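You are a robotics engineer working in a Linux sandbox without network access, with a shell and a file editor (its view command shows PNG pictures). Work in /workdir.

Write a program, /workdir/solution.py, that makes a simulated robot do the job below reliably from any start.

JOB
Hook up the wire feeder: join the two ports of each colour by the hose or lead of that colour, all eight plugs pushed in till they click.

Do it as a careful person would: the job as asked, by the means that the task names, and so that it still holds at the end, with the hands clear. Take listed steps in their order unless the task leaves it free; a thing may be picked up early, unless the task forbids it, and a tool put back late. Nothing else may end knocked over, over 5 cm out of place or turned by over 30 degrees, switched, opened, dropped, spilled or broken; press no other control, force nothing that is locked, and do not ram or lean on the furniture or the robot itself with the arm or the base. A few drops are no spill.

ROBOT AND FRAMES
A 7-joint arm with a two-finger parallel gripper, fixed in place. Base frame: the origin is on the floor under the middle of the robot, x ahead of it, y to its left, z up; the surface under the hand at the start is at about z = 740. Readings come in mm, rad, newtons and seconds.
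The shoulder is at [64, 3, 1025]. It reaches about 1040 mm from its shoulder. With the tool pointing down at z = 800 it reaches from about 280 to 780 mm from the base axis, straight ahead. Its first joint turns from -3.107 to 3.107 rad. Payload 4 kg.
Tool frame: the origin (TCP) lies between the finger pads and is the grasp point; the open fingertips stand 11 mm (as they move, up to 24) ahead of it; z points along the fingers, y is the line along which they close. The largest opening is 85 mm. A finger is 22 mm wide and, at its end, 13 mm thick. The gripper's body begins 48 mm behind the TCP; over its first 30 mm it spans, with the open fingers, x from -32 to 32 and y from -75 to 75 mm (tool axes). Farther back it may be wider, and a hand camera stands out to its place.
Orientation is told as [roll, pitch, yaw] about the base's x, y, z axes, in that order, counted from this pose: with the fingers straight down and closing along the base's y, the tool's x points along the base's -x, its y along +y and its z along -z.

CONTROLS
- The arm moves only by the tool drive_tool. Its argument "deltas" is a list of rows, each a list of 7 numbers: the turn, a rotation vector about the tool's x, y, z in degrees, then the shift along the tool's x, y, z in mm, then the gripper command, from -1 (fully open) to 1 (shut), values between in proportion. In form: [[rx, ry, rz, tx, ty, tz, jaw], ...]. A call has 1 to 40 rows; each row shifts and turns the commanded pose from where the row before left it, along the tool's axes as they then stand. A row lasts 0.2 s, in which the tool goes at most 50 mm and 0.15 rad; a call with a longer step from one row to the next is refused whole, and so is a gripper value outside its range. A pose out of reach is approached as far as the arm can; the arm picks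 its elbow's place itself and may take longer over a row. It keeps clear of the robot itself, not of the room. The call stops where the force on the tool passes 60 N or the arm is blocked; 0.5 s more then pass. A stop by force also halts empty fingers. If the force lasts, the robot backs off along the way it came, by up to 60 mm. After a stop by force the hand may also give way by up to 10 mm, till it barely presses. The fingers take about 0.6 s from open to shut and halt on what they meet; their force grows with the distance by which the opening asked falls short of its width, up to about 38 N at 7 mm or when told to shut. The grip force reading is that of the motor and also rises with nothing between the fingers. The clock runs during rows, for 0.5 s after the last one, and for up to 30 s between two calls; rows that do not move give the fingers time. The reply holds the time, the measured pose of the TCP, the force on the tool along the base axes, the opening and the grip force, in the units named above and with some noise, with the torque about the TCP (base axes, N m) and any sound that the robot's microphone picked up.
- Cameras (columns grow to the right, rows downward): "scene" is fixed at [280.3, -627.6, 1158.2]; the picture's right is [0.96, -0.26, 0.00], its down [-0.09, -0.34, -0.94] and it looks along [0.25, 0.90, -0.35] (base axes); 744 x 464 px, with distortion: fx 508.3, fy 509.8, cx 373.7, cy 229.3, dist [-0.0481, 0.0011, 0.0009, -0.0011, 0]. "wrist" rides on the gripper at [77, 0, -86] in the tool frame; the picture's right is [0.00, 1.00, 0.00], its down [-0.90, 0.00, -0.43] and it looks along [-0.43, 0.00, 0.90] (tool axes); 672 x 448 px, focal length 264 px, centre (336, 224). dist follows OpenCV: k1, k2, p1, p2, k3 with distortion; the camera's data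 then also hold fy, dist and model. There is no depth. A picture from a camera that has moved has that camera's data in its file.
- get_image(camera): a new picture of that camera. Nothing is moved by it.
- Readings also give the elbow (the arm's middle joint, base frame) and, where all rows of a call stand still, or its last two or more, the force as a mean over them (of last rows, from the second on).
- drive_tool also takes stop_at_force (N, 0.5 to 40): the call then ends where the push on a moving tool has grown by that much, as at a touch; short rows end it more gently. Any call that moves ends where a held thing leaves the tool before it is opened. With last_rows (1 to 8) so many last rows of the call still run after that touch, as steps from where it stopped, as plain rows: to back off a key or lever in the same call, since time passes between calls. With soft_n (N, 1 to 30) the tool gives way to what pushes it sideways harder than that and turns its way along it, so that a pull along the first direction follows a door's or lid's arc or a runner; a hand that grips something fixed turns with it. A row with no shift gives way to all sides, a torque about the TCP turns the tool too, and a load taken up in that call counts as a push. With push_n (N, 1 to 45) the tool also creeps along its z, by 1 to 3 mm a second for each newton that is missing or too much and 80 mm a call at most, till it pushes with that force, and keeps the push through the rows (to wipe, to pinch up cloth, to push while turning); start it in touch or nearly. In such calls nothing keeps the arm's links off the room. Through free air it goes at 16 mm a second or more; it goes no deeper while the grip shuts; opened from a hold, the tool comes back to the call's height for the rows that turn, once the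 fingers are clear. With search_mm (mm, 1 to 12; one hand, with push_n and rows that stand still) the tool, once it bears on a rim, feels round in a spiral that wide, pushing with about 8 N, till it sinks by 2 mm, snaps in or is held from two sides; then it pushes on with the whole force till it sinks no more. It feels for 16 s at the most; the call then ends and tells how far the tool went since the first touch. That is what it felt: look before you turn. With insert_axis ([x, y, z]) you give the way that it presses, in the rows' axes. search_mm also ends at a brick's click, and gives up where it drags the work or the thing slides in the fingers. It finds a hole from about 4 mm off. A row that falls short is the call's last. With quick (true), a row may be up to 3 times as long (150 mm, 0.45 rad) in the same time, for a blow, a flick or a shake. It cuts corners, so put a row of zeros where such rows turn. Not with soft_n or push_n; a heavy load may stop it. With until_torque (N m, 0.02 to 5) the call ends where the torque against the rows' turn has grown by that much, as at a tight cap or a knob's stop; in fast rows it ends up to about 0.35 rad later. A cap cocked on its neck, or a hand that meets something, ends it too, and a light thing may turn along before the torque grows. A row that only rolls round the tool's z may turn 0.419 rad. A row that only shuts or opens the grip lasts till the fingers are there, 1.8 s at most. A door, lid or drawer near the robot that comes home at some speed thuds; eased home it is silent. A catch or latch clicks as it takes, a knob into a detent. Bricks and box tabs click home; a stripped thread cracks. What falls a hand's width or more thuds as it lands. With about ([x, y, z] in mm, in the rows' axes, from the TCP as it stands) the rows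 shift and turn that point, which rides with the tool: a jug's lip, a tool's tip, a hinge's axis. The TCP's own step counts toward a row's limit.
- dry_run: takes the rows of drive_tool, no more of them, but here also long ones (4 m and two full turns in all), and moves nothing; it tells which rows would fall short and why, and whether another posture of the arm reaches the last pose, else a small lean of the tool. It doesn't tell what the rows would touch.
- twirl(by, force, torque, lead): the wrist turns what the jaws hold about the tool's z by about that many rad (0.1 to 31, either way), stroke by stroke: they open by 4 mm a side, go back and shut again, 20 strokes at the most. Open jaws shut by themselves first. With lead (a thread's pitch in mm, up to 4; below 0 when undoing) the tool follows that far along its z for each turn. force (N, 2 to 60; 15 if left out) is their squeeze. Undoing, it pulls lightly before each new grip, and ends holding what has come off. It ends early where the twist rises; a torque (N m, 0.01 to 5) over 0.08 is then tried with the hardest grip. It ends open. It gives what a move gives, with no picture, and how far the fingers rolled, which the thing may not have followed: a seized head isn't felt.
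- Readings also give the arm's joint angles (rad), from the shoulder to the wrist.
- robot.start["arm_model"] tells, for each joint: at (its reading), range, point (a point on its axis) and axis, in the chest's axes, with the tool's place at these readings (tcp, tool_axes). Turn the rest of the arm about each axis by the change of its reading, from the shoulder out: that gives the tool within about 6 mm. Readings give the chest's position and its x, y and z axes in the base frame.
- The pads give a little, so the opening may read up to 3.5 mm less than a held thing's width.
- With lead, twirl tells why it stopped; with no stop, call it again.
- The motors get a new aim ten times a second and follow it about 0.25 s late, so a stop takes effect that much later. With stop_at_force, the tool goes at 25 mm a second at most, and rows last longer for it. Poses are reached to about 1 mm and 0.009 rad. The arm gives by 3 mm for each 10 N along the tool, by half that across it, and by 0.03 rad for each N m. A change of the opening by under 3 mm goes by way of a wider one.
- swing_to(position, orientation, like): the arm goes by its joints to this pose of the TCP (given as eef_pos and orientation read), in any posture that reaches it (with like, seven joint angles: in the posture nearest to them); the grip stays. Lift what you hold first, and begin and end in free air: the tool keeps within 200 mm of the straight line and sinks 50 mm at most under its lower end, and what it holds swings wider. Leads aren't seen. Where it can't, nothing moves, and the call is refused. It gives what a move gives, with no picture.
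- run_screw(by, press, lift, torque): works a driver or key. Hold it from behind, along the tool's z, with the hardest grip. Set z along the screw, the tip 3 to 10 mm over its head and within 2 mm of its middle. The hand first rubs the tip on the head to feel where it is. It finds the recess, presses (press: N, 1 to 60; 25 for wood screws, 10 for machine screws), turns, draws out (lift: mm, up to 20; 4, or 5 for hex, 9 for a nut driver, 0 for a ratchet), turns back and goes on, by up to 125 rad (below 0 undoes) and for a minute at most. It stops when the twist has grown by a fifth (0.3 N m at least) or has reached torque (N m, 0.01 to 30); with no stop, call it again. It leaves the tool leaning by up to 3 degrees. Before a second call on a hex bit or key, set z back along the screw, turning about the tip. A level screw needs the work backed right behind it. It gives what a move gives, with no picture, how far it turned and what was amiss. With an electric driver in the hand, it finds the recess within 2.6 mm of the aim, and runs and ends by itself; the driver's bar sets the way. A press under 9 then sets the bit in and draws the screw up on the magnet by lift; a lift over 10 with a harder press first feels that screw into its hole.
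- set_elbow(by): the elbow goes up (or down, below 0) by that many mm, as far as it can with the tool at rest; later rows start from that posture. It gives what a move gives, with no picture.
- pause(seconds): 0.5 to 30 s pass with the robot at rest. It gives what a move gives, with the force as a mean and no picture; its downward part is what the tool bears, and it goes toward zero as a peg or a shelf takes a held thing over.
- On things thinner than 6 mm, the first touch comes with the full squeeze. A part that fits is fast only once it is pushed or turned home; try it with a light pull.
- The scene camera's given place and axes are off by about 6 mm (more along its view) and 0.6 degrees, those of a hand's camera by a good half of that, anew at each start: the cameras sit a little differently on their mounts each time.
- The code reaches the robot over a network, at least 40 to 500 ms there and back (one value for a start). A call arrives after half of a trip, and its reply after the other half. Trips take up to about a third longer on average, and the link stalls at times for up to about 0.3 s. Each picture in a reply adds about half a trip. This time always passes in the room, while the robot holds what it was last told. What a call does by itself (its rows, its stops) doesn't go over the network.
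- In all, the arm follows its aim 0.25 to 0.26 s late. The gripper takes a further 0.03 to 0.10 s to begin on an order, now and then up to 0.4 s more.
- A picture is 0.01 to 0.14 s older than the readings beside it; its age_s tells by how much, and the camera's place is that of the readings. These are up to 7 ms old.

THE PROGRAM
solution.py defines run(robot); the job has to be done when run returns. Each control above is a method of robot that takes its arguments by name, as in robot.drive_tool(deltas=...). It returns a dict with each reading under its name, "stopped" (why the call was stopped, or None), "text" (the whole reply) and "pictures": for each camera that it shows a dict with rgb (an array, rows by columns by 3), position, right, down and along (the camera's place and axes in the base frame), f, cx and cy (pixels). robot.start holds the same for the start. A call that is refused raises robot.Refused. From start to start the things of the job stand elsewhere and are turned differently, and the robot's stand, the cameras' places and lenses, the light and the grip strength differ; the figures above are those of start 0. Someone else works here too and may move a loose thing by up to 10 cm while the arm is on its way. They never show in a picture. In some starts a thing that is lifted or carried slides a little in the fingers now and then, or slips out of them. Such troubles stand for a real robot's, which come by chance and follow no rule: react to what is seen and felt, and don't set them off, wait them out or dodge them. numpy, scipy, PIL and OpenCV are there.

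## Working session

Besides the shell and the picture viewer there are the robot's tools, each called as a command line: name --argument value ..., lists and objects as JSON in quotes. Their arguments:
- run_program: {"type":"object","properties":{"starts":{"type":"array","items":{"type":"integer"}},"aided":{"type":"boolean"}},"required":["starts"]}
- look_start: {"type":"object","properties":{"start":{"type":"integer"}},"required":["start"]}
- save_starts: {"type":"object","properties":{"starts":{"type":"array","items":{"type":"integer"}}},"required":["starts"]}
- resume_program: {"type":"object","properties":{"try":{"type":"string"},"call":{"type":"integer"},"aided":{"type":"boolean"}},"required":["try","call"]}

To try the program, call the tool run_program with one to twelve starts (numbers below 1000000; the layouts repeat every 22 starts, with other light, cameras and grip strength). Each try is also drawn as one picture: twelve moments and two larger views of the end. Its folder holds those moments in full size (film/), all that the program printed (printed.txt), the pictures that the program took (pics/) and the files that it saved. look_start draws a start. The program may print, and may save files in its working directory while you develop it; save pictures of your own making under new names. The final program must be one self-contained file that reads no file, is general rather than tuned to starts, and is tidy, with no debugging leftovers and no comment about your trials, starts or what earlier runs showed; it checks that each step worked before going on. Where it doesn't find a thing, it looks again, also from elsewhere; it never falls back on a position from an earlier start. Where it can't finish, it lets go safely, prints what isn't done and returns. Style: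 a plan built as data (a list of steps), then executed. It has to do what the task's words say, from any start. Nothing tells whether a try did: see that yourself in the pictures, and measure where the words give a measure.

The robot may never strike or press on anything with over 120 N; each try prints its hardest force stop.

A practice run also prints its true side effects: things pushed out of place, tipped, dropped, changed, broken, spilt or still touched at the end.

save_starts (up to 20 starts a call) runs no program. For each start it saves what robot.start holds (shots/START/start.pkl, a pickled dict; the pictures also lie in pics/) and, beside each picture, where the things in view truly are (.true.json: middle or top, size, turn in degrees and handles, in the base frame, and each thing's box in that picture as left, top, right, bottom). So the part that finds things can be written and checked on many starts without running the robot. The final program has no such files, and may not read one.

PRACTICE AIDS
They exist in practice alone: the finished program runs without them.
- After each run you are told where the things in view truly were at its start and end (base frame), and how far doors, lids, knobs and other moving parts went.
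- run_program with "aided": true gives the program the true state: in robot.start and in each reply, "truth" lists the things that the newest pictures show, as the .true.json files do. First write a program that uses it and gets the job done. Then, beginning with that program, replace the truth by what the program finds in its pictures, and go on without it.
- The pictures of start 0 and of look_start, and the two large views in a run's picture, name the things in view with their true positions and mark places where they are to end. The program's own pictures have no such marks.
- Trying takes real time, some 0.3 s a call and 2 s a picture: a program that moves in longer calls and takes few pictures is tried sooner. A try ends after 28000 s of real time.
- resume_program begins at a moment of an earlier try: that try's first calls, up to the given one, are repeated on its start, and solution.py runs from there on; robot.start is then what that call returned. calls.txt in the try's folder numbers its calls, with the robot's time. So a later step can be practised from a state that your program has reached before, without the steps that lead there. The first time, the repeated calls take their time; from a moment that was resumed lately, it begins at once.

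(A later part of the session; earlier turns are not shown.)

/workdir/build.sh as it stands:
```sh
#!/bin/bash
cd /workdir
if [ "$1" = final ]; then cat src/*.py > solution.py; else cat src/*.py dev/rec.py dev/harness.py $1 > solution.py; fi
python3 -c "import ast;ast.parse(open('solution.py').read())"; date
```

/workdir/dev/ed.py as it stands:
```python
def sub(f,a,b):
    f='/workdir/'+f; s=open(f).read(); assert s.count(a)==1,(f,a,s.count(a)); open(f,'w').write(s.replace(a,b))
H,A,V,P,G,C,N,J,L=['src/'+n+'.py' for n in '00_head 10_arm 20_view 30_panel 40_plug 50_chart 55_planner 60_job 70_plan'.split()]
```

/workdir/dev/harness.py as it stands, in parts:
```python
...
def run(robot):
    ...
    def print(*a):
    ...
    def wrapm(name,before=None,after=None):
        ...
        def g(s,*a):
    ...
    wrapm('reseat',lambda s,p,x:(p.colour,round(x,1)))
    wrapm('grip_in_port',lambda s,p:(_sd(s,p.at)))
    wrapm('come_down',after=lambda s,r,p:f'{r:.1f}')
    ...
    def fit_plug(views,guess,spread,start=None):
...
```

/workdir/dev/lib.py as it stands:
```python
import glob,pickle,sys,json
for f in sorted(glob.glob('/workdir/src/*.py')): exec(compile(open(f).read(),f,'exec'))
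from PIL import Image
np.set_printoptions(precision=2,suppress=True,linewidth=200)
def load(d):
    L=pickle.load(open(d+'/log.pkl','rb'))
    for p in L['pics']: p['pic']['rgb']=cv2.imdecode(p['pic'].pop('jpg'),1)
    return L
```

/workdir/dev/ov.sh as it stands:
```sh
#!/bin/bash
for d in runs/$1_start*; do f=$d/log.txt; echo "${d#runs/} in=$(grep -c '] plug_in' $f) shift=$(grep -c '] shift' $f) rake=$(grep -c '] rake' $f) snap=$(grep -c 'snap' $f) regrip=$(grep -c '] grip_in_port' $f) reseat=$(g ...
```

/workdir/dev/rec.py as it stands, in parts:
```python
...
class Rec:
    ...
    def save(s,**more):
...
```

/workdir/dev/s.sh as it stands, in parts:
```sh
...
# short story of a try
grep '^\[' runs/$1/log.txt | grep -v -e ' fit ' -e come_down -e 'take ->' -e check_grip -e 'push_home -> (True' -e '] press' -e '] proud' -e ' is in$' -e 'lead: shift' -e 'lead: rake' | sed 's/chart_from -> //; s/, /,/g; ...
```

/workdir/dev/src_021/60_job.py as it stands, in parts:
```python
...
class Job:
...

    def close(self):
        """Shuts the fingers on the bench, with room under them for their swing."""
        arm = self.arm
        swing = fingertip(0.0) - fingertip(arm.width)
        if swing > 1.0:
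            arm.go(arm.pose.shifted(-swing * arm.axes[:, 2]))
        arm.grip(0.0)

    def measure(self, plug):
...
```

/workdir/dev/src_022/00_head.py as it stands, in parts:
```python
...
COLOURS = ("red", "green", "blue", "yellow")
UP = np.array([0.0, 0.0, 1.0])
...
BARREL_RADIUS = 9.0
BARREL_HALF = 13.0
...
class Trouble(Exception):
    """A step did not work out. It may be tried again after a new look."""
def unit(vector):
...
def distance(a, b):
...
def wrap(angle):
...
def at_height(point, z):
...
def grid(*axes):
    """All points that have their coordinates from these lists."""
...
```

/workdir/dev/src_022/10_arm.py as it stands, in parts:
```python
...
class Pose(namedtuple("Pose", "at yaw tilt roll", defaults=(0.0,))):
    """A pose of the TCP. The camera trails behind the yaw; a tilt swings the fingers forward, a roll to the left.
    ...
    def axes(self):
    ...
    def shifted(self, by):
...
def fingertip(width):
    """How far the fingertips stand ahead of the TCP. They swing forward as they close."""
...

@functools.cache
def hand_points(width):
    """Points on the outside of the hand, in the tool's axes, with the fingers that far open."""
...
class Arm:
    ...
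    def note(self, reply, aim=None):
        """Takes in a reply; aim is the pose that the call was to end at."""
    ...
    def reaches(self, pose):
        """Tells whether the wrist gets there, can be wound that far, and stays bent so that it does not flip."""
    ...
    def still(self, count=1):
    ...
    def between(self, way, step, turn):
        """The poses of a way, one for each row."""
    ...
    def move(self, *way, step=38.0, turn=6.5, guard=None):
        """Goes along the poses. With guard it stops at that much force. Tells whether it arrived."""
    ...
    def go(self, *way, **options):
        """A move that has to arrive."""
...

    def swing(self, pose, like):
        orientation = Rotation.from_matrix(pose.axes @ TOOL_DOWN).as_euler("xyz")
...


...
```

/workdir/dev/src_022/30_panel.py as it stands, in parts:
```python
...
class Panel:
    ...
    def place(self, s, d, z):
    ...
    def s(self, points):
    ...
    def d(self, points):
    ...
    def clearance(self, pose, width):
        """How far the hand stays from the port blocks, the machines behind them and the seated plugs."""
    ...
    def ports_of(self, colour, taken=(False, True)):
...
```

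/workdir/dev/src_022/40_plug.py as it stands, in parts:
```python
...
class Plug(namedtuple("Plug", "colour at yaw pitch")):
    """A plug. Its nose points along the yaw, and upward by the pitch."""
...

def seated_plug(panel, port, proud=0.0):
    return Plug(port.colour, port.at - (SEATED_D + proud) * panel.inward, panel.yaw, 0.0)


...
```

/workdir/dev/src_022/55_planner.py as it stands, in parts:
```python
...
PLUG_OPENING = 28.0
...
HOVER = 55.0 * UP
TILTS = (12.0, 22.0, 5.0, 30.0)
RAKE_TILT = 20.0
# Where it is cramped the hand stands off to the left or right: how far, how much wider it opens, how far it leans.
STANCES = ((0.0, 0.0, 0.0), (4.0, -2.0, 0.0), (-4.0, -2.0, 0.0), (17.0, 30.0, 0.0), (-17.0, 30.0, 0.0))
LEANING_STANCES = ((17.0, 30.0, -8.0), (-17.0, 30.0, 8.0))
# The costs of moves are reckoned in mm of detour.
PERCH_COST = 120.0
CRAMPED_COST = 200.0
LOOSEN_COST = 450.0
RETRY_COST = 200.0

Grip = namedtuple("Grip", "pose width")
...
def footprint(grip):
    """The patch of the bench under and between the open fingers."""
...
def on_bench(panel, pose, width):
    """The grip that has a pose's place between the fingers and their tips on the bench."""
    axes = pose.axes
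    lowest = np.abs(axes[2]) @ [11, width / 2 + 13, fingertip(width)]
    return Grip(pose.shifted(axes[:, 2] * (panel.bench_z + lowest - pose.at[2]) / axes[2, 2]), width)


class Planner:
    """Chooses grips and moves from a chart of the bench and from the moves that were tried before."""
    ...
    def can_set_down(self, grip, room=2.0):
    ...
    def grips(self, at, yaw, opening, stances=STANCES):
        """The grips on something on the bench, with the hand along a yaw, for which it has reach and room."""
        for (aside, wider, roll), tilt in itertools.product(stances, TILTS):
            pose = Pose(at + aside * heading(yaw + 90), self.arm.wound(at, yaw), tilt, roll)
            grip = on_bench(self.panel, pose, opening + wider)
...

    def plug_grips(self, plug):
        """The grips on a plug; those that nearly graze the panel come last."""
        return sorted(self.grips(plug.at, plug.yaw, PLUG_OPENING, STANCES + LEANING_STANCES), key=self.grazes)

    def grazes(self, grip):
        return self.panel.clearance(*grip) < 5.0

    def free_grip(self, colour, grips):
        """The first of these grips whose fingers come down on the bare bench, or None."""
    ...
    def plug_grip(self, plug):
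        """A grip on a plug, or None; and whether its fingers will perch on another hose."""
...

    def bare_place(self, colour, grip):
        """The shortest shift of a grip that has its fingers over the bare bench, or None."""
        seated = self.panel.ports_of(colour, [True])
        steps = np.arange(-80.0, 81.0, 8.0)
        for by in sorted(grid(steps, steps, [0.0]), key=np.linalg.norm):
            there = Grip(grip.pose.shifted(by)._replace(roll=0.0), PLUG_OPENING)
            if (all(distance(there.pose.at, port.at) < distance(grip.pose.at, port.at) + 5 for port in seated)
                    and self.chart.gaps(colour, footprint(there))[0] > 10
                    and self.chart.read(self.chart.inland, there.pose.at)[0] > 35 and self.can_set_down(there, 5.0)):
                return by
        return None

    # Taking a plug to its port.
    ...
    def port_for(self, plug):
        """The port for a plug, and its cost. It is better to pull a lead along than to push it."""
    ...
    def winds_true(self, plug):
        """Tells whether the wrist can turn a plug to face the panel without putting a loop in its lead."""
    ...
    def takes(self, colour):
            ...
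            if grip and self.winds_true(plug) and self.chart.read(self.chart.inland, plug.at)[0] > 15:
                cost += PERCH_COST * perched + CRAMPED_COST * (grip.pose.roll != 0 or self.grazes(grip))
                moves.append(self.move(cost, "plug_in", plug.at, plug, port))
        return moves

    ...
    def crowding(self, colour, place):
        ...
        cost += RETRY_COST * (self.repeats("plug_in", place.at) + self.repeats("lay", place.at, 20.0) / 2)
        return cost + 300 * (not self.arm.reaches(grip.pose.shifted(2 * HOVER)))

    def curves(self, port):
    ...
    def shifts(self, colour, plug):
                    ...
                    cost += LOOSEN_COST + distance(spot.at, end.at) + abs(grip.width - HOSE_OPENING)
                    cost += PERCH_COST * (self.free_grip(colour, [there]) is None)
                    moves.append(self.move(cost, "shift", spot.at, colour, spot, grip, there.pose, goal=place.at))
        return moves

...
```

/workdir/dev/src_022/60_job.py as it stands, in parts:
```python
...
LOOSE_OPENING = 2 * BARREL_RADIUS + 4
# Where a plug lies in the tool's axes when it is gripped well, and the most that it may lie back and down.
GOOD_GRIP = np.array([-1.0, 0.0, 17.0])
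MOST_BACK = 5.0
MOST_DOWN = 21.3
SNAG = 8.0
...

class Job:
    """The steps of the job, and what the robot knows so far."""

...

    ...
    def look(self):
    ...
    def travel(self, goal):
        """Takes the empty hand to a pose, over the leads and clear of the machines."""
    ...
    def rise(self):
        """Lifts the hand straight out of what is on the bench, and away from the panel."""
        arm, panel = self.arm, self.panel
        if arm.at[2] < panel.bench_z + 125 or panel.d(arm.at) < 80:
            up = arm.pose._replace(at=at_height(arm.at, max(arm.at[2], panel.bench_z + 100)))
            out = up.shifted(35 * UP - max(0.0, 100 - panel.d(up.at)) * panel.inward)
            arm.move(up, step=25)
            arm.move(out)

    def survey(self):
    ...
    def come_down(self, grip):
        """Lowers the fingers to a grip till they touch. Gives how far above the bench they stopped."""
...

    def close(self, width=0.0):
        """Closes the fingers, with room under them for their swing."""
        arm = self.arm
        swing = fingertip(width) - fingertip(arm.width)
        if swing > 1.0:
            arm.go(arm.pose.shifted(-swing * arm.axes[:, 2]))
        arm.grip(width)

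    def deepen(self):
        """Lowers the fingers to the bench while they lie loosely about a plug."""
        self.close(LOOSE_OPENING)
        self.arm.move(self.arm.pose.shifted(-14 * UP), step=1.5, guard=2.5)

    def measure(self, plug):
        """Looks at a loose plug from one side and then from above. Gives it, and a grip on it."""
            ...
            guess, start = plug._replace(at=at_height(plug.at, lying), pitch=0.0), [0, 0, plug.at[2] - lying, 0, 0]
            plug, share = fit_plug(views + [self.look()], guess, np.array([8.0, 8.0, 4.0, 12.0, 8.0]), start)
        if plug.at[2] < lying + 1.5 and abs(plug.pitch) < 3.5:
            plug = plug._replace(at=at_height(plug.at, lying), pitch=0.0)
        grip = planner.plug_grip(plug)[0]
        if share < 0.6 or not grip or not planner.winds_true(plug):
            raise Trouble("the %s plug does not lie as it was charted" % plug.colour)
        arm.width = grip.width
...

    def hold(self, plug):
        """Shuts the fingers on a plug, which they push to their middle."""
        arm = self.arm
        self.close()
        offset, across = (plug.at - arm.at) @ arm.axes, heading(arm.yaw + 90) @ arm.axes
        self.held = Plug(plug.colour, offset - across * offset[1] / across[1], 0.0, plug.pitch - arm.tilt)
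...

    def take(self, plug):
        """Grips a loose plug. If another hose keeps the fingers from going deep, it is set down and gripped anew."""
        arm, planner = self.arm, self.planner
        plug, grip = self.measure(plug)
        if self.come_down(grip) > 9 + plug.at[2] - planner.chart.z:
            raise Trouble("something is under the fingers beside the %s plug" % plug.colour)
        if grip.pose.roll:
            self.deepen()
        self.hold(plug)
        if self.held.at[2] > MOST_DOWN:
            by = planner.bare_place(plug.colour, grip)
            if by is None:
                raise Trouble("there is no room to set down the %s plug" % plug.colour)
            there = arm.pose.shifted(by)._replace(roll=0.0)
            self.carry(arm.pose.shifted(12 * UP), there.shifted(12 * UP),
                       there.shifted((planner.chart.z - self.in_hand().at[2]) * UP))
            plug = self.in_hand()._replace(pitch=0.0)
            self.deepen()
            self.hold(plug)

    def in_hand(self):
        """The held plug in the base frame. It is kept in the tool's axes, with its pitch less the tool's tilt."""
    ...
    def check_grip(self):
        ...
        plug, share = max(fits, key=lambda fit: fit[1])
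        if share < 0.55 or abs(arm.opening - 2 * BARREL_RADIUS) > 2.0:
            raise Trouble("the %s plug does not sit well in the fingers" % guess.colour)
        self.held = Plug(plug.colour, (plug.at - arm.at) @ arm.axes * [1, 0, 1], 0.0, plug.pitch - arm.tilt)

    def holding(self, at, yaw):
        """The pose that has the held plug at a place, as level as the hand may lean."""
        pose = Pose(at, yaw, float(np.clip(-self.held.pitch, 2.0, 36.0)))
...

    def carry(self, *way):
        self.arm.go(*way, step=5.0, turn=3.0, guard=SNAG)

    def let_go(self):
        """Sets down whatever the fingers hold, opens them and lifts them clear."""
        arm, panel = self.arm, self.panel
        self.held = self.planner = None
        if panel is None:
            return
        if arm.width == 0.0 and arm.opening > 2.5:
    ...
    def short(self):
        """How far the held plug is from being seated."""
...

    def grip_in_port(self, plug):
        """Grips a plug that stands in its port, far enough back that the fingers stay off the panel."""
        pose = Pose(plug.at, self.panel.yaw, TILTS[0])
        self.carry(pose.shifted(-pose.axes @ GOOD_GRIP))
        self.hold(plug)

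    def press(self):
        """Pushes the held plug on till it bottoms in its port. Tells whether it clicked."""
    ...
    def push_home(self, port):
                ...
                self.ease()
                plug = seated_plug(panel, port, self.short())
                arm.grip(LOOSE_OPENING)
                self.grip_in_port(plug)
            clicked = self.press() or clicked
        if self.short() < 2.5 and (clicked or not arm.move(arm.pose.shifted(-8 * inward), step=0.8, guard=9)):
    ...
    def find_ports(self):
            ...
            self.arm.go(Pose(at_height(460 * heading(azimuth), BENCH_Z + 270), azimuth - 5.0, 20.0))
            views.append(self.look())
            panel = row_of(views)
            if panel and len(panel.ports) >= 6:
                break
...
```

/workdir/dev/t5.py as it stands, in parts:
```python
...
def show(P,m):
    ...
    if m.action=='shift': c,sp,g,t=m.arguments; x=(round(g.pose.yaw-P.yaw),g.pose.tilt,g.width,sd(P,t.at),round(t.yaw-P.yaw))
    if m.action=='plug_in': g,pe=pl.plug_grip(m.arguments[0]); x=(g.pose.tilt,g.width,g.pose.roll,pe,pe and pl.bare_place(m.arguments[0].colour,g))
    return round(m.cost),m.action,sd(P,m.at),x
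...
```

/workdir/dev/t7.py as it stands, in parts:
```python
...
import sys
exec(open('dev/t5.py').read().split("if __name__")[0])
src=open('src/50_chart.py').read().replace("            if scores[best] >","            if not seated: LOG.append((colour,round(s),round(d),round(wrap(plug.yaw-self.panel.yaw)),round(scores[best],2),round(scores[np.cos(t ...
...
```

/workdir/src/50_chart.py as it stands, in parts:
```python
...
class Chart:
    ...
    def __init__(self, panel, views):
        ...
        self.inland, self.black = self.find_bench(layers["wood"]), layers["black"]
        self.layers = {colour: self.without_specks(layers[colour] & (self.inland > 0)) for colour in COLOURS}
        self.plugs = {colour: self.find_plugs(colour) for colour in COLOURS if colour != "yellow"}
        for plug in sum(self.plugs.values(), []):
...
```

View /workdir/v/m.png

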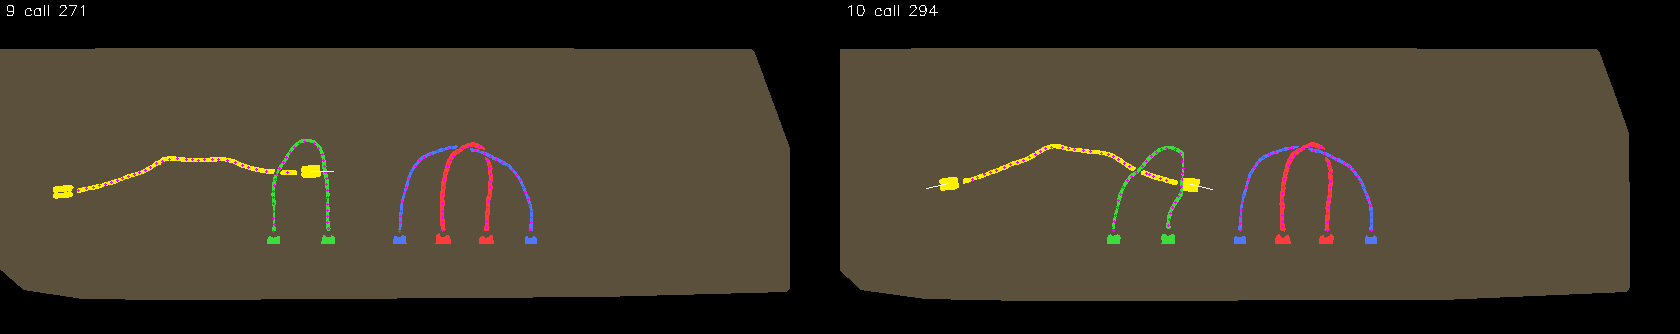

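```bash
cd /workdir && grep -B3 'stopped on its way\|fell short' runs/02[0-2]_start*/log.txt runs/019_start*/log.txt | cut -c1-200 | sed 's/runs\///; s/\/log.txt//' | head -80
```

```text
020_start7-[163 286s] come_down -> 1.3
020_start7-   164 286.6 drive 1  p[546.3, 286.8, 766.5] o[0.1, -21.6, 7.7] F[-0.3, -0.2, 0.5] w6.4 q6=-0.845 q7=-1.672 
020_start7-   165 288.4 drive 40 stop_at_force=15.0 p[546.6, 286.1, 772.8] o[-0.2, -21.4, 7.9] F[-2.2, 0.3, -7.3] w6.4 q6=-0.85 q7=-1.642 stopped in row 6: the force on the tool changed b
020_start7:[165 288s] >> connect: the arm stopped on its way: stopped in row 6: the force on the tool changed by as much as was asked; the commanded pose now lies on the row's line, as fa
--
020_start7-[195 332s] come_down -> 3.4
020_start7-   196 333.3 drive 2  p[539.4, 259.6, 770.2] o[-0.2, -19.9, 0.2] F[-0.1, -0.3, 1.0] w0.0 q6=-1.0 q7=-1.756 
020_start7-   197 335.4 drive 13 stop_at_force=15.0 p[520.9, 260.6, 774.4] o[0.6, -21.2, -1.0] F[5.6, 1.4, 1.7] w0.0 q6=-0.984 q7=-1.873 stopped in row 7: the force on the tool changed by
020_start7:[197 335s] >> connect: the arm stopped on its way: stopped in row 7: the force on the tool changed by as much as was asked; the commanded pose now lies on the row's line, as fa
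--
020_start7-[214 359s] come_down -> 1.6
020_start7-   215 359.8 drive 1  p[518.9, 272.2, 766.0] o[0.3, -12.1, 57.6] F[-0.6, -0.4, -0.7] w4.2 q6=-1.166 q7=-0.499 
020_start7-   216 363.4 drive 40 stop_at_force=15.0 p[524.4, 288.4, 794.6] o[-0.3, -11.3, 62.6] F[2.5, -3.5, -5.8] w4.2 q6=-1.218 q7=-0.37 stopped in row 15: the force on the tool changed
020_start7:[216 363s] >> connect: the arm stopped on its way: stopped in row 15: the force on the tool changed by as much as was asked; the commanded pose now lies on the row's line, as f
--
020_start7-[482 837s] come_down -> 1.4
020_start7-   483 838.3 drive 1  p[541.3, 283.4, 765.7] o[-0.4, -12.0, 15.8] F[0.6, -0.4, 0.2] w6.1 q6=-0.813 q7=-1.164 
020_start7-   484 840.2 drive 40 stop_at_force=15.0 p[542.0, 283.4, 776.7] o[0.2, -11.0, 15.6] F[-2.3, -0.8, -8.3] w6.1 q6=-0.845 q7=-1.112 stopped in row 7: the force on the tool changed
020_start7:[484 840s] >> connect: the arm stopped on its way: stopped in row 7: the force on the tool changed by as much as was asked; the commanded pose now lies on the row's line, as fa
--
021_start3-[210 391s] come_down -> -0.3
021_start3-   211 392.3 drive 1  p[509.5, 310.6, 765.9] o[-0.1, -11.9, 57.6] F[0.7, 0.2, 1.0] w4.5 q6=-0.747 q7=-0.387 
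021_start3-   212 396.2 drive 20 stop_at_force=8.0 p[496.9, 322.5, 801.8] o[0.1, -12.6, 39.7] F[3.6, 2.1, -1.3] w4.5 q6=-0.74 q7=-0.738 stopped in row 16: the force on the tool changed by
021_start3:[212 396s] >> connect: the arm was stopped on its way
--
021_start3-[230 428s] come_down -> -0.2
021_start3-   231 429.5 drive 1  p[523.9, 349.4, 765.1] o[0.0, -5.0, -154.0] F[0.3, 0.3, 0.4] w4.7 q6=-1.485 q7=2.299 
021_start3-   232 432.8 drive 21 stop_at_force=8.0 p[527.1, 337.2, 798.7] o[0.3, -4.6, -145.6] F[3.9, 2.0, -0.8] w4.7 q6=-1.534 q7=2.449 stopped in row 13: the force on the tool changed b
021_start3:[232 433s] >> connect: the arm was stopped on its way
--
021_start3-[251 468s] come_down -> -0.2
021_start3-   252 468.9 drive 1  p[551.1, 356.7, 766.0] o[-0.1, -12.0, 17.5] F[1.8, -0.8, 0.8] w4.5 q6=-0.859 q7=-1.073 
021_start3-   253 471.9 drive 22 stop_at_force=8.0 p[555.7, 352.6, 798.1] o[0.0, -11.9, 22.4] F[2.3, 1.9, -4.2] w4.5 q6=-0.908 q7=-0.932 stopped in row 11: the force on the tool changed b
021_start3:[253 472s] >> connect: the arm was stopped on its way
--
021_start6-   179 308.6 drive 4 stop_at_force=8.0 p[171.3, 367.1, 782.1] o[0.0, -12.1, 143.2] F[-0.4, -0.3, -0.2] w18.2 q6=-0.707 q7=0.358 
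021_start6-[179 309s] hold -> (array([ 0.7, -0. , 22.2]), -12.0)
021_start6-   180 311.3 drive 10 stop_at_force=8.0 p[195.4, 375.4, 771.5] o[0.0, -12.1, 143.2] F[0.0, 0.1, 1.0] w18.2 q6=-0.73 q7=0.429 stopped in row 10: the force on the tool changed by
021_start6:[180 311s] >> connect: the arm was stopped on its way
--
021_start9-[165 298s] come_down -> 0.1
021_start9-   166 299.3 drive 1  p[541.1, 59.8, 765.0] o[0.0, -4.9, 139.2] F[1.4, 0.3, 0.1] w4.8 q6=-1.246 q7=1.47 
021_start9-   167 302.8 drive 23 stop_at_force=8.0 p[546.7, 68.9, 798.2] o[-0.2, -5.0, 126.8] F[3.6, -1.5, -2.5] w4.8 q6=-1.241 q7=1.286 stopped in row 15: the force on the tool changed b
021_start9:[167 303s] >> connect: the arm was stopped on its way
--
021_start9-[184 331s] come_down -> -0.0
021_start9-   185 332.0 drive 1  p[565.4, 47.2, 765.8] o[0.1, -11.9, -13.5] F[0.2, 0.6, 1.1] w4.8 q6=-0.545 q7=-1.187 
021_start9-   186 334.6 drive 26 stop_at_force=8.0 p[570.9, 45.8, 796.6] o[-0.1, -11.8, -14.6] F[-1.2, 1.2, -5.5] w4.8 q6=-0.634 q7=-1.122 stopped in row 10: the force on the tool changed
021_start9:[186 335s] >> connect: the arm was stopped on its way
--
022_start12-   279 562.0 drive 1  p[540.7, 90.9, 765.9] o[0.0, -12.2, 94.5] F[-0.3, -0.4, 2.8] w17.9 q6=-1.014 q7=0.745 
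022_start12-[279 562s] hold -> (array([-0.4,  0. , 17.5]), np.float64(-12.2))
022_start12-   280 568.2 drive 40 stop_at_force=8.0 p[560.4, 144.3, 820.4] o[-0.2, -11.6, 69.9] F[-1.4, -3.5, -1.9] w17.9 q6=-0.949 q7=0.26 stopped in row 27: the force on the tool change
022_start12:[280 568s] >> connect: the arm was stopped on its way
```

```bash
cd /workdir && cat > /tmp/e1.py <<'EOF'
exec(open('dev/ed.py').read())
# ---- arm
sub(A,'''@functools.cache
def hand_points(width):''','''def lowest_corner(axes, width):
    """How far the fingers reach below the TCP."""
    return float(np.abs(axes[2]) @ [11, width / 2 + 13, fingertip(width)])


@functools.cache
def hand_points(width):''')
sub(A,'''    def swing(self, pose, like):''','''    def slide(self, pose, width):
        """Opens that far, goes to a pose and shuts again, in one call: what was held has no time to drift."""
        self.width = width
        rows = self.still() + self.rows(self.between([pose], 4.0, 5.0)) + self.still()
        self.width = 0.0
        self.note(self.robot.drive_tool(deltas=rows + self.still()), pose)

    def swing(self, pose, like):''')
# ---- planner
sub(N,'''# Where it is cramped the hand stands off to the left or right: how far, how much wider it opens, how far it leans.
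STANCES = ((0.0, 0.0, 0.0), (4.0, -2.0, 0.0), (-4.0, -2.0, 0.0), (17.0, 30.0, 0.0), (-17.0, 30.0, 0.0))
LEANING_STANCES = ((17.0, 30.0, -8.0), (-17.0, 30.0, 8.0))
''','''STEEPEST_GOOD_TILT = 25.0
# Where it is cramped the hand stands off to the left or right: how far, how much wider it opens, its roll and tilt.
STANCES = [(aside, wider, 0.0, tilt) for aside, wider in ((0, 0), (4, -2), (-4, -2), (17, 30), (-17, 30))
           for tilt in TILTS]
LEANING_STANCES = [(17 * side, 30, -8.0 * side, tilt) for side in (1, -1) for tilt in (12.0, 5.0)]
''')
sub(N,'''RETRY_COST = 200.0
''','''LOOP_COST = 700.0
RETRY_COST = 200.0
''')
sub(N,'''    axes = pose.axes
    lowest = np.abs(axes[2]) @ [11, width / 2 + 13, fingertip(width)]
    return Grip(pose.shifted(axes[:, 2] * (panel.bench_z + lowest - pose.at[2]) / axes[2, 2]), width)
''','''    axes = pose.axes
    rise = panel.bench_z + lowest_corner(axes, width) - pose.at[2]
    return Grip(pose.shifted(axes[:, 2] * rise / axes[2, 2]), width)
''')
sub(N,'''        for (aside, wider, roll), tilt in itertools.product(stances, TILTS):
''','''        for aside, wider, roll, tilt in stances:
''')
sub(N,'''        """The grips on a plug; those that nearly graze the panel come last."""
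        return sorted(self.grips(plug.at, plug.yaw, PLUG_OPENING, STANCES + LEANING_STANCES), key=self.grazes)

    def grazes(self, grip):
        return self.panel.clearance(*grip) < 5.0
''','''        """The grips on a plug, the best first."""
        return sorted(self.grips(plug.at, plug.yaw, PLUG_OPENING, STANCES + LEANING_STANCES), key=self.flaws)

    def flaws(self, grip):
        """Whether a grip has only the fingers' corners on the plug, and whether it nearly grazes the panel."""
        return grip.pose.tilt > STEEPEST_GOOD_TILT, self.panel.clearance(*grip) < 5.0

    def in_loop(self, at):
        """Tells whether a place is within the loop of a connected lead, where the fingers may hook it."""
        return self.chart.read(self.chart.loops, at)[0] > 0.5
''')
sub(N,'''    def bare_place(self, colour, grip):
        """The shortest shift of a grip that has its fingers over the bare bench, or None."""
        seated = self.panel.ports_of(colour, [True])
        steps = np.arange(-80.0, 81.0, 8.0)
        for by in sorted(grid(steps, steps, [0.0]), key=np.linalg.norm):
            there = Grip(grip.pose.shifted(by)._replace(roll=0.0), PLUG_OPENING)
            if (all(distance(there.pose.at, port.at) < distance(grip.pose.at, port.at) + 5 for port in seated)
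                    and self.chart.gaps(colour, footprint(there))[0] > 10
                    and self.chart.read(self.chart.inland, there.pose.at)[0] > 35 and self.can_set_down(there, 5.0)):
                return by
        return None
''','''    def bare_place(self, plug, tilt):
        """The nearest place on the bare bench to set down a plug, held with that tilt, and grip it anew; or None."""
        seated = self.panel.ports_of(plug.colour, [True])
        steps = np.arange(-80.0, 81.0, 8.0)
        for by in sorted(grid(steps, steps, [0.0]), key=np.linalg.norm):
            at = at_height(plug.at + by, self.chart.z)
            grips = [on_bench(self.panel, Pose(at, plug.yaw, each), PLUG_OPENING) for each in (tilt, TILTS[0])]
            if (all(distance(at, port.at) < distance(plug.at, port.at) + 5 for port in seated)
                    and self.chart.read(self.chart.inland, at)[0] > 35
                    and all(self.chart.gaps(plug.colour, footprint(grip))[0] > 10 and self.can_set_down(grip, 5.0)
                            for grip in grips)):
                return at
        return None
''')
sub(N,'''                cost += PERCH_COST * perched + CRAMPED_COST * (grip.pose.roll != 0 or self.grazes(grip))
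''','''                cost += CRAMPED_COST * (grip.pose.roll != 0 or any(self.flaws(grip)))
                cost += PERCH_COST * perched + LOOP_COST * self.in_loop(plug.at)
''')
sub(N,'''        return cost + 300 * (not self.arm.reaches(grip.pose.shifted(2 * HOVER)))
''','''        return cost + 300 * (self.in_loop(place.at) or not self.arm.reaches(grip.pose.shifted(2 * HOVER)))
''')
sub(N,'''                    cost += PERCH_COST * (self.free_grip(colour, [there]) is None)
''','''                    cost += PERCH_COST * (self.free_grip(colour, [there]) is None)
                    cost += LOOP_COST / 2 * (self.in_loop(spot.at) or self.in_loop(at))
''')
# ---- plug
sub(G,'''def seated_plug(panel''','''def points_true(view, plug):
    """Tells whether the black boot of a plug is behind its barrel and the bright nose before it."""
    marks = [plug.at + grid(way * np.array([17, 19, 21]), (-1, 1), (3,)) @ plug.axes.T for way in (-1, 1)]
    boot, nose = (sample(view.value, view.project(points)).mean() for points in marks)
    return boot < nose


def seated_plug(panel''')
# ---- job
sub(J,'''GOOD_GRIP = np.array([-1.0, 0.0, 17.0])
MOST_BACK = 5.0
''','''GOOD_GRIP = np.array([-1.0, 0.0, 17.8])
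MOST_BACK = 5.0
''')
sub(J,'''        """Lifts the hand straight out of what is on the bench, and away from the panel."""
        arm, panel = self.arm, self.panel
        if arm.at[2] < panel.bench_z + 125 or panel.d(arm.at) < 80:
            up = arm.pose._replace(at=at_height(arm.at, max(arm.at[2], panel.bench_z + 100)))
            out = up.shifted(35 * UP - max(0.0, 100 - panel.d(up.at)) * panel.inward)
            arm.move(up, step=25)
            arm.move(out)
''','''        """Lifts the hand out of what is on the bench, giving way to a hose that it hooks, and away from the panel."""
        arm, panel = self.arm, self.panel
        height = panel.bench_z + 100
        for _ in range(6):
            if arm.at[2] > height - 5 or arm.move(arm.pose._replace(at=at_height(arm.at, height)), step=5, guard=SNAG):
                break
            arm.move(arm.pose.shifted(15 * unit(arm.force + 0.01 * UP)), step=5, guard=SNAG)
        if arm.at[2] < height + 25 or panel.d(arm.at) < 80:
            up = arm.pose._replace(at=at_height(arm.at, max(arm.at[2], height)))
            arm.move(up, up.shifted(35 * UP - max(0.0, 100 - panel.d(up.at)) * panel.inward))
''')
sub(J,'''    def close(self, width=0.0):
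        """Closes the fingers, with room under them for their swing."""
        arm = self.arm
        swing = fingertip(width) - fingertip(arm.width)
        if swing > 1.0:
            arm.go(arm.pose.shifted(-swing * arm.axes[:, 2]))
        arm.grip(width)

    def deepen(self):
        """Lowers the fingers to the bench while they lie loosely about a plug."""
        self.close(LOOSE_OPENING)
        self.arm.move(self.arm.pose.shifted(-14 * UP), step=1.5, guard=2.5)
''','''    def close(self):
        """Shuts the fingers, with room under them for their swing."""
        arm = self.arm
        swing = lowest_corner(arm.axes, 2 * BARREL_RADIUS) - lowest_corner(arm.axes, arm.width)
        if swing > 1.0:
            arm.go(arm.pose.shifted(arm.axes[:, 2] * swing / arm.axes[2, 2]))
        arm.grip(0.0)
''')
sub(J,'''            plug, share = fit_plug(views + [self.look()], guess, np.array([8.0, 8.0, 4.0, 12.0, 8.0]), start)
''','''            views.append(self.look())
            plug, share = fit_plug(views, guess, np.array([8.0, 8.0, 4.0, 12.0, 8.0]), start)
''')
sub(J,'''        if share < 0.6 or not grip or not planner.winds_true(plug):
''','''        if share < 0.6 or not (grip and points_true(views[-1], plug) and planner.winds_true(plug)):
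''')
sub(J,'''        """Shuts the fingers on a plug, which they push to their middle."""
        arm = self.arm
        self.close()
        offset''','''        """Checks that the fingers have shut on a plug, which they push to their middle, and notes how it lies."""
        arm = self.arm
        offset''')
sub(J,'''    def take(self, plug):
        """Grips a loose plug. If another hose keeps the fingers from going deep, it is set down and gripped anew."""
        arm, planner = self.arm, self.planner
        plug, grip = self.measure(plug)
        if self.come_down(grip) > 9 + plug.at[2] - planner.chart.z:
            raise Trouble("something is under the fingers beside the %s plug" % plug.colour)
        if grip.pose.roll:
            self.deepen()
        self.hold(plug)
        if self.held.at[2] > MOST_DOWN:
            by = planner.bare_place(plug.colour, grip)
            if by is None:
                raise Trouble("there is no room to set down the %s plug" % plug.colour)
            there = arm.pose.shifted(by)._replace(roll=0.0)
            self.carry(arm.pose.shifted(12 * UP), there.shifted(12 * UP),
                       there.shifted((planner.chart.z - self.in_hand().at[2]) * UP))
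            plug = self.in_hand()._replace(pitch=0.0)
            self.deepen()
            self.hold(plug)
''','''    def regrip(self, plug):
        """Grips a plug anew, and well, while the bench or its port bears it."""
        self.arm.slide(good_grip(plug), LOOSE_OPENING)
        self.hold(plug)

    def take(self, plug):
        """Grips a loose plug. If only the fingertips get hold of it, it is set down and gripped anew."""
        arm, planner = self.arm, self.planner
        plug, grip = self.measure(plug)
        if self.come_down(grip) > 9 + plug.at[2] - planner.chart.z:
            raise Trouble("something is under the fingers beside the %s plug" % plug.colour)
        self.close()
        self.hold(plug)
        if self.held.at[2] > MOST_DOWN or arm.tilt > STEEPEST_GOOD_TILT:
            plug = self.in_hand()
            at = planner.bare_place(plug, self.holding(plug.at, plug.yaw).tilt)
            if at is not None:
                there = self.holding(at, plug.yaw)
                self.carry(arm.pose.shifted(12 * UP), there.shifted(12 * UP))
                arm.move(there, step=2.0, guard=4)
                self.regrip(self.in_hand()._replace(pitch=0.0))
''')
sub(J,'''        if share < 0.55 or abs(arm.opening - 2 * BARREL_RADIUS) > 2.0:
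            raise Trouble("the %s plug does not sit well in the fingers" % guess.colour)
        self.held = Plug(plug.colour, (plug.at - arm.at) @ arm.axes * [1, 0, 1], 0.0, plug.pitch - arm.tilt)
''','''        self.held = Plug(plug.colour, (plug.at - arm.at) @ arm.axes * [1, 0, 1], 0.0, plug.pitch - arm.tilt)
        if share < 0.55 or abs(arm.opening - 2 * BARREL_RADIUS) > 2.0 or self.held.at[0] > BARREL_HALF - 2:
            raise Trouble("the %s plug does not sit well in the fingers" % guess.colour)
''')
sub(J,'''    def carry(self, *way):
        self.arm.go(*way, step=5.0, turn=3.0, guard=SNAG)
''','''    def carry(self, *way):
        """Goes slowly along the poses. If the hand or the lead snags, it goes back the way it came."""
        arm, options = self.arm, {"step": 5.0, "turn": 3.0, "guard": SNAG}
        poses = [arm.pose, *arm.between(way, 4.5, 2.7)]
        if not arm.move(*way, **options):
            passed = int(np.argmin([distance(pose.at, arm.at) + abs(pose.yaw - arm.yaw) for pose in poses]))
            arm.move(*poses[passed::-1], **options)
            raise Trouble("the hand or the lead has snagged")
''')
sub(J,'''    def grip_in_port(self, plug):
        """Grips a plug that stands in its port, far enough back that the fingers stay off the panel."""
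        pose = Pose(plug.at, self.panel.yaw, TILTS[0])
        self.carry(pose.shifted(-pose.axes @ GOOD_GRIP))
        self.hold(plug)

''','')
sub(J,'''                plug = seated_plug(panel, port, self.short())
                arm.grip(LOOSE_OPENING)
                self.grip_in_port(plug)
''','''                self.regrip(seated_plug(panel, port, self.short()))
''')
sub(J,'''        pose = Pose(plug.at, self.panel.yaw, TILTS[0])
        self.travel(pose.shifted(HOVER - pose.axes @ GOOD_GRIP))
        self.grip_in_port(plug)
        self.press()
''','''        self.travel(good_grip(plug).shifted(HOVER))
        self.carry(good_grip(plug))
        self.close()
        self.hold(plug)
        self.press()
''')
sub(J,'''class Job:
''','''def good_grip(plug):
    """The pose in which the fingers have a level plug deep between them and stay off the panel as it goes in."""
    pose = Pose(plug.at, plug.yaw, TILTS[0])
    return pose.shifted(-pose.axes @ GOOD_GRIP)


class Job:
''')
sub('dev/harness.py',"wrapm('grip_in_port',","wrapm('regrip',")
sub('dev/ov.sh',"] grip_in_port","] regrip")
sub('dev/t5.py',"pe and pl.bare_place(m.arguments[0].colour,g)","pe and (lambda a: a is not None and sd(P,a))(pl.bare_place(m.arguments[0]._replace(yaw=g.pose.yaw),g.pose.tilt))")
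EOF
python3 /tmp/e1.py && ./build.sh && python3 dev/t5.py 022_start12:9 022_start12:2 022_start13:0 022_start13:6 022_start11:0
```

```text
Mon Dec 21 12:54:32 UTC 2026
022_start12:9 [0, 1, 1, 0, 1, 1, 1, 1] [0, 1, 1, 0, 1, 1, 1, 1]
   yellow (536, 'shift', (-170, 114), (85, 30.0, 22.0, (-124, 190), 85)) 2.1
022_start12:2 [0, 0, 0, 0, 0, 0, 0, 0] [0, 0, 0, 0, 0, 0, 0, 0]
   red (222, 'plug_in', (258, 123), (12.0, 28.0, 0.0, True, (258, 107))) 0.2
   green (20, 'plug_in', (45, 166), (12.0, 28.0, 0.0, False, False)) 0.2
   blue (120, 'plug_in', (32, 59), (12.0, 28.0, 0.0, True, (0, 99))) 0.3
   yellow (0, 'plug_in', (-104, 113), (12.0, 28.0, 0.0, False, False)) 0.2
022_start13:0 [0, 0, 0, 0, 0, 0, 0, 0] [0, 0, 0, 0, 0, 0, 0, 0]
   red (175, 'plug_in', (415, 83), (22.0, 26.0, 0.0, False, False)) 0.2
   green (0, 'plug_in', (-39, 82), (12.0, 28.0, 0.0, False, False)) 0.2
   blue (0, 'plug_in', (87, 145), (12.0, 28.0, 0.0, False, False)) 0.2
   yellow (0, 'plug_in', (-82, 197), (12.0, 28.0, 0.0, False, False)) 0.2
022_start13:6 [0, 1, 1, 1, 0, 1, 1, 0] [0, 1, 1, 1, 0, 1, 1, 0]
   blue (120, 'plug_in', (87, 148), (12.0, 28.0, 0.0, True, (71, 164))) 0.3
   yellow (0, 'plug_in', (-283, 198), (12.0, 28.0, 0.0, False, False)) 0.2
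022_start11:0 [0, 0, 0, 0, 0, 0, 0, 0] [0, 0, 0, 0, 0, 0, 0, 0]
   red (200, 'plug_in', (106, 47), (12.0, 58.0, 8.0, False, False)) 0.1
   green (0, 'plug_in', (-43, 70), (5.0, 26.0, 0.0, False, False)) 0.2
   blue (0, 'plug_in', (-36, 254), (12.0, 28.0, 0.0, False, False)) 0.3
   yellow (0, 'plug_in', (67, 187), (12.0, 28.0, 0.0, False, False)) 0.2
```

```bash
cd /workdir && cat dev/t7.py | head -40; cat > /tmp/q.py <<'EOF'
exec(open('dev/t5.py').read().split("if __name__")[0])
L,get=charts('runs/022_start12'); P,V=get(9); C=Chart(P,V); pl=Planner(arm,C,[])
print([(sd(P,p.at),round(wrap(p.yaw-P.yaw))) for p in C.plugs['yellow']])
for p in C.plugs['yellow']: print(pl.plug_grip(p),pl.winds_true(p),pl.port_for(p)[1],C.read(C.inland,p.at))
print([show(P,m) for m in pl.takes('yellow')])
v=min(V,key=lambda v:P.s(v.at)); print(P.s(v.at))
px=v.project(P.place(-477,83,749)); x,y=px.astype(int)
im=v.rgb[max(0,y-50):y+50,max(0,x-70):x+70]; m=v.masks['yellow'][max(0,y-50):y+50,max(0,x-70):x+70]
Image.fromarray(np.hstack([im,np.dstack([m]*3).astype(np.uint8)*255])).resize((1400,500),0).save('v/m.png')
EOF
python3 /tmp/q.py
```

```text
# scores of plug candidates in logged charts
import sys
exec(open('dev/t5.py').read().split("if __name__")[0])
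src=open('src/50_chart.py').read().replace("            if scores[best] >","            if not seated: LOG.append((colour,round(s),round(d),round(wrap(plug.yaw-self.panel.yaw)),round(scores[best],2),round(scores[np.cos(trials[:,2]-trials[best,2])<0].max(),2),bool(self.panel.ports_of(colour,[False]))))\n            if scores[best] >")
exec(src)
d=sys.argv[1]; L,get=charts(d); out=[]
for i in range(len(L['charts'])):
    LOG=[]; P,V=get(i); C=Chart(P,V); out+=[(d[5:],i)+x for x in LOG if x[-1]]
pickle.dump(out,open('/tmp/t7_'+d[5:]+'.pkl','wb'))
[((-104, 113), 90)]
(Grip(pose=Pose(at=array([539.87,  91.12, 765.51]), yaw=np.float64(89.97218008072961), tilt=12.0, roll=0.0), width=28.0), False) True 0.0 [186.1]
[(700, 'plug_in', (-104, 113), (12.0, 28.0, 0.0, False, False))]
-340.3513569935865
```

View /workdir/v/m.png

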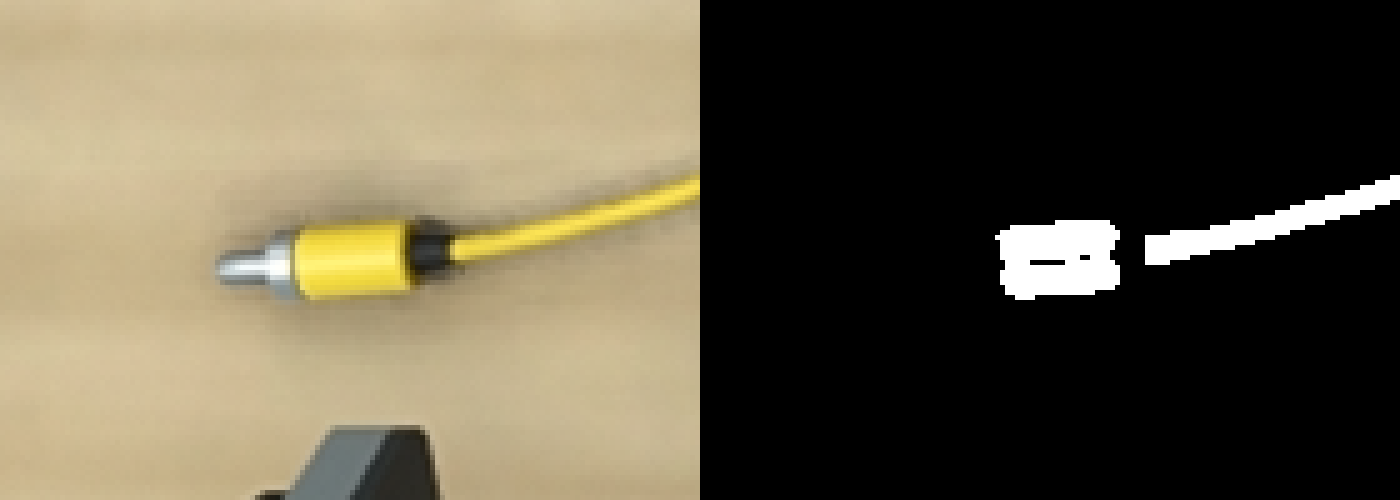

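```bash
cd /workdir && cat > /tmp/e2.py <<'EOF'
exec(open('dev/ed.py').read())
sub(C,'''        self.layers = {colour: self.without_specks(layers[colour] & (self.inland > 0)) for colour in COLOURS}
''','''        # Closing fills the streaks that highlights leave in a colour.
        self.layers = {colour: self.without_specks(ndimage.binary_closing(layers[colour], np.ones((3, 3)))
                                                   & (self.inland > 0)) for colour in COLOURS}
''')
EOF
python3 /tmp/e2.py
cat > dev/t8.py <<'EOF'
# boot / nose brightness for logged two-view fits
exec(open('dev/t5.py').read().split("if __name__")[0])
for d in sys.argv[1:]:
    L=load(d); out=[]
    for n,k,guess,spread,start in L['fits']:
        if k!=2: continue
        V=[View(p['pic'],L['mount'],p['reading']['opening']) for p in L['pics'][n-k:n]]
        plug,share=fit_plug(V,Plug(*guess),spread,start)
        marks = [plug.at + grid(way * np.array([17, 19, 21]), (-1, 1), (3,)) @ plug.axes.T for way in (-1, 1)]
        b,no=(sample(V[-1].value,V[-1].project(p)).mean() for p in marks)
        out.append(f"{plug.colour[0]}{share:.2f}:{b:.0f}/{no:.0f}")
    print(d[5:],' '.join(out),flush=True)
EOF
mkdir -p /tmp/old7 && cp /tmp/t7_*.pkl /tmp/old7/ 2>/dev/null; ls /tmp/old7 | head -30
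(OMP_NUM_THREADS=1 python3 dev/t8.py runs/022_start* ) & 
for s in 11 12 13 18 21 15; do OMP_NUM_THREADS=1 python3 dev/t7.py runs/022_start$s; done; wait
python3 - <<'EOF'
import pickle,glob,os
for s in (11,12,13,18,21,15):
    new=pickle.load(open(f'/tmp/t7_022_start{s}.pkl','rb')); f=f'/tmp/old7/t7_022_start{s}.pkl'
    old=pickle.load(open(f,'rb')) if os.path.exists(f) else []
    key=lambda a,b:a[1]==b[1] and a[2]==b[2] and abs(a[3]-b[3])<8 and abs(a[4]-b[4])<8
    print(s,len(old),len(new),'min',min(x[6] for x in new))
    for x in new:
        if old and not any(key(x,y) for y in old): print('  new',x)
        elif x[6]<1.0: print('  low',x)
    for y in old:
        if not any(key(x,y) for x in new): print('  lost',y)
EOF
```

```text
t7_021_start0.pkl
t7_021_start10.pkl
t7_021_start11.pkl
t7_021_start13.pkl
t7_021_start14.pkl
t7_021_start2.pkl
t7_021_start3.pkl
t7_021_start4.pkl
t7_021_start6.pkl
t7_021_start7.pkl
t7_021_start8.pkl
t7_021_start9.pkl
t7_022_start1.pkl
t7_022_start11.pkl
t7_022_start12.pkl
t7_022_start13.pkl
t7_022_start15.pkl
t7_022_start16.pkl
t7_022_start17.pkl
t7_022_start18.pkl
t7_022_start19.pkl
t7_022_start20.pkl
t7_022_start21.pkl
t7_022_start5.pkl
022_start1 g1.00:33/97 g0.99:28/138 r1.00:41/182 r1.00:36/127 y0.98:41/203 y0.92:32/123 b0.98:44/175 b1.00:28/105
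022_start11 r1.00:25/135 r1.00:34/137 r1.00:31/109 g1.00:38/89 g1.00:31/97 g1.00:36/98 g0.99:38/139 y1.00:31/130 y1.00:28/182 b1.00:34/152 b1.00:29/99
022_start12 r0.99:51/182 r1.00:30/144 g1.00:33/118 g0.94:57/189 b1.00:33/119 b0.99:30/186 y0.98:36/116 y1.00:36/209 y1.00:32/114 y0.98:31/126
022_start13 r1.00:28/140 r1.00:35/127 r1.00:25/100 g1.00:28/91 g1.00:34/129 y1.00:33/134 y1.00:31/186 b0.77:89/85 b0.99:33/105 b1.00:26/107 b1.00:27/108
022_start15 r1.00:19/85 r1.00:26/140 g0.95:31/140 g0.95:19/52 g0.99:22/61 y1.00:22/96 y1.00:34/176 b0.98:31/152 b1.00:21/95
022_start16 g1.00:40/122 g0.93:46/169 r0.99:37/175 r1.00:27/112 b0.95:33/162 b1.00:28/113 y0.94:32/126 y1.00:44/202
022_start17 r1.00:27/108 r0.99:37/176 g1.00:35/108 g0.95:43/173 y0.97:33/115 y0.99:34/188 b0.84:79/166 b1.00:30/120
022_start18 r0.99:23/114 r0.97:29/118 r0.99:44/174 g1.00:31/96 g0.94:47/160 b0.93:40/170 b1.00:26/98 b0.99:25/162 y0.99:27/121 y1.00:46/209
022_start19 r1.00:40/174 r1.00:33/122 g1.00:31/102 g0.97:49/175 y1.00:38/199 y1.00:36/128 b0.93:51/190 b1.00:32/117
022_start20 g0.98:28/150 g1.00:33/110 r0.99:37/185 r0.99:28/114 b0.98:19/81 b0.99:28/144 y0.95:25/105 y0.99:33/174
022_start21 r1.00:22/101 r0.98:27/99 r0.99:33/164 g1.00:29/75 g0.95:36/138 b0.93:31/152 b1.00:24/95 y1.00:32/112 y1.00:32/164
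022_start5 g0.98:27/103 g0.98:45/180 r0.95:38/196 r1.00:27/127 y0.97:28/117 y1.00:45/217 b0.99:45/199 b0.99:22/110
11 70 70 min 1.54
12 55 57 min 1.34
  new ('022_start12', 1, 'yellow', -477, 82, -84, np.float64(1.75), np.float64(0.73), True)
  new ('022_start12', 3, 'yellow', -477, 82, -84, np.float64(1.76), np.float64(0.73), True)
  new ('022_start12', 9, 'yellow', -477, 83, -84, np.float64(1.74), np.float64(0.7), True)
13 84 83 min 1.28
18 62 62 min 1.26
21 53 53 min 1.54
15 45 45 min 1.41
```

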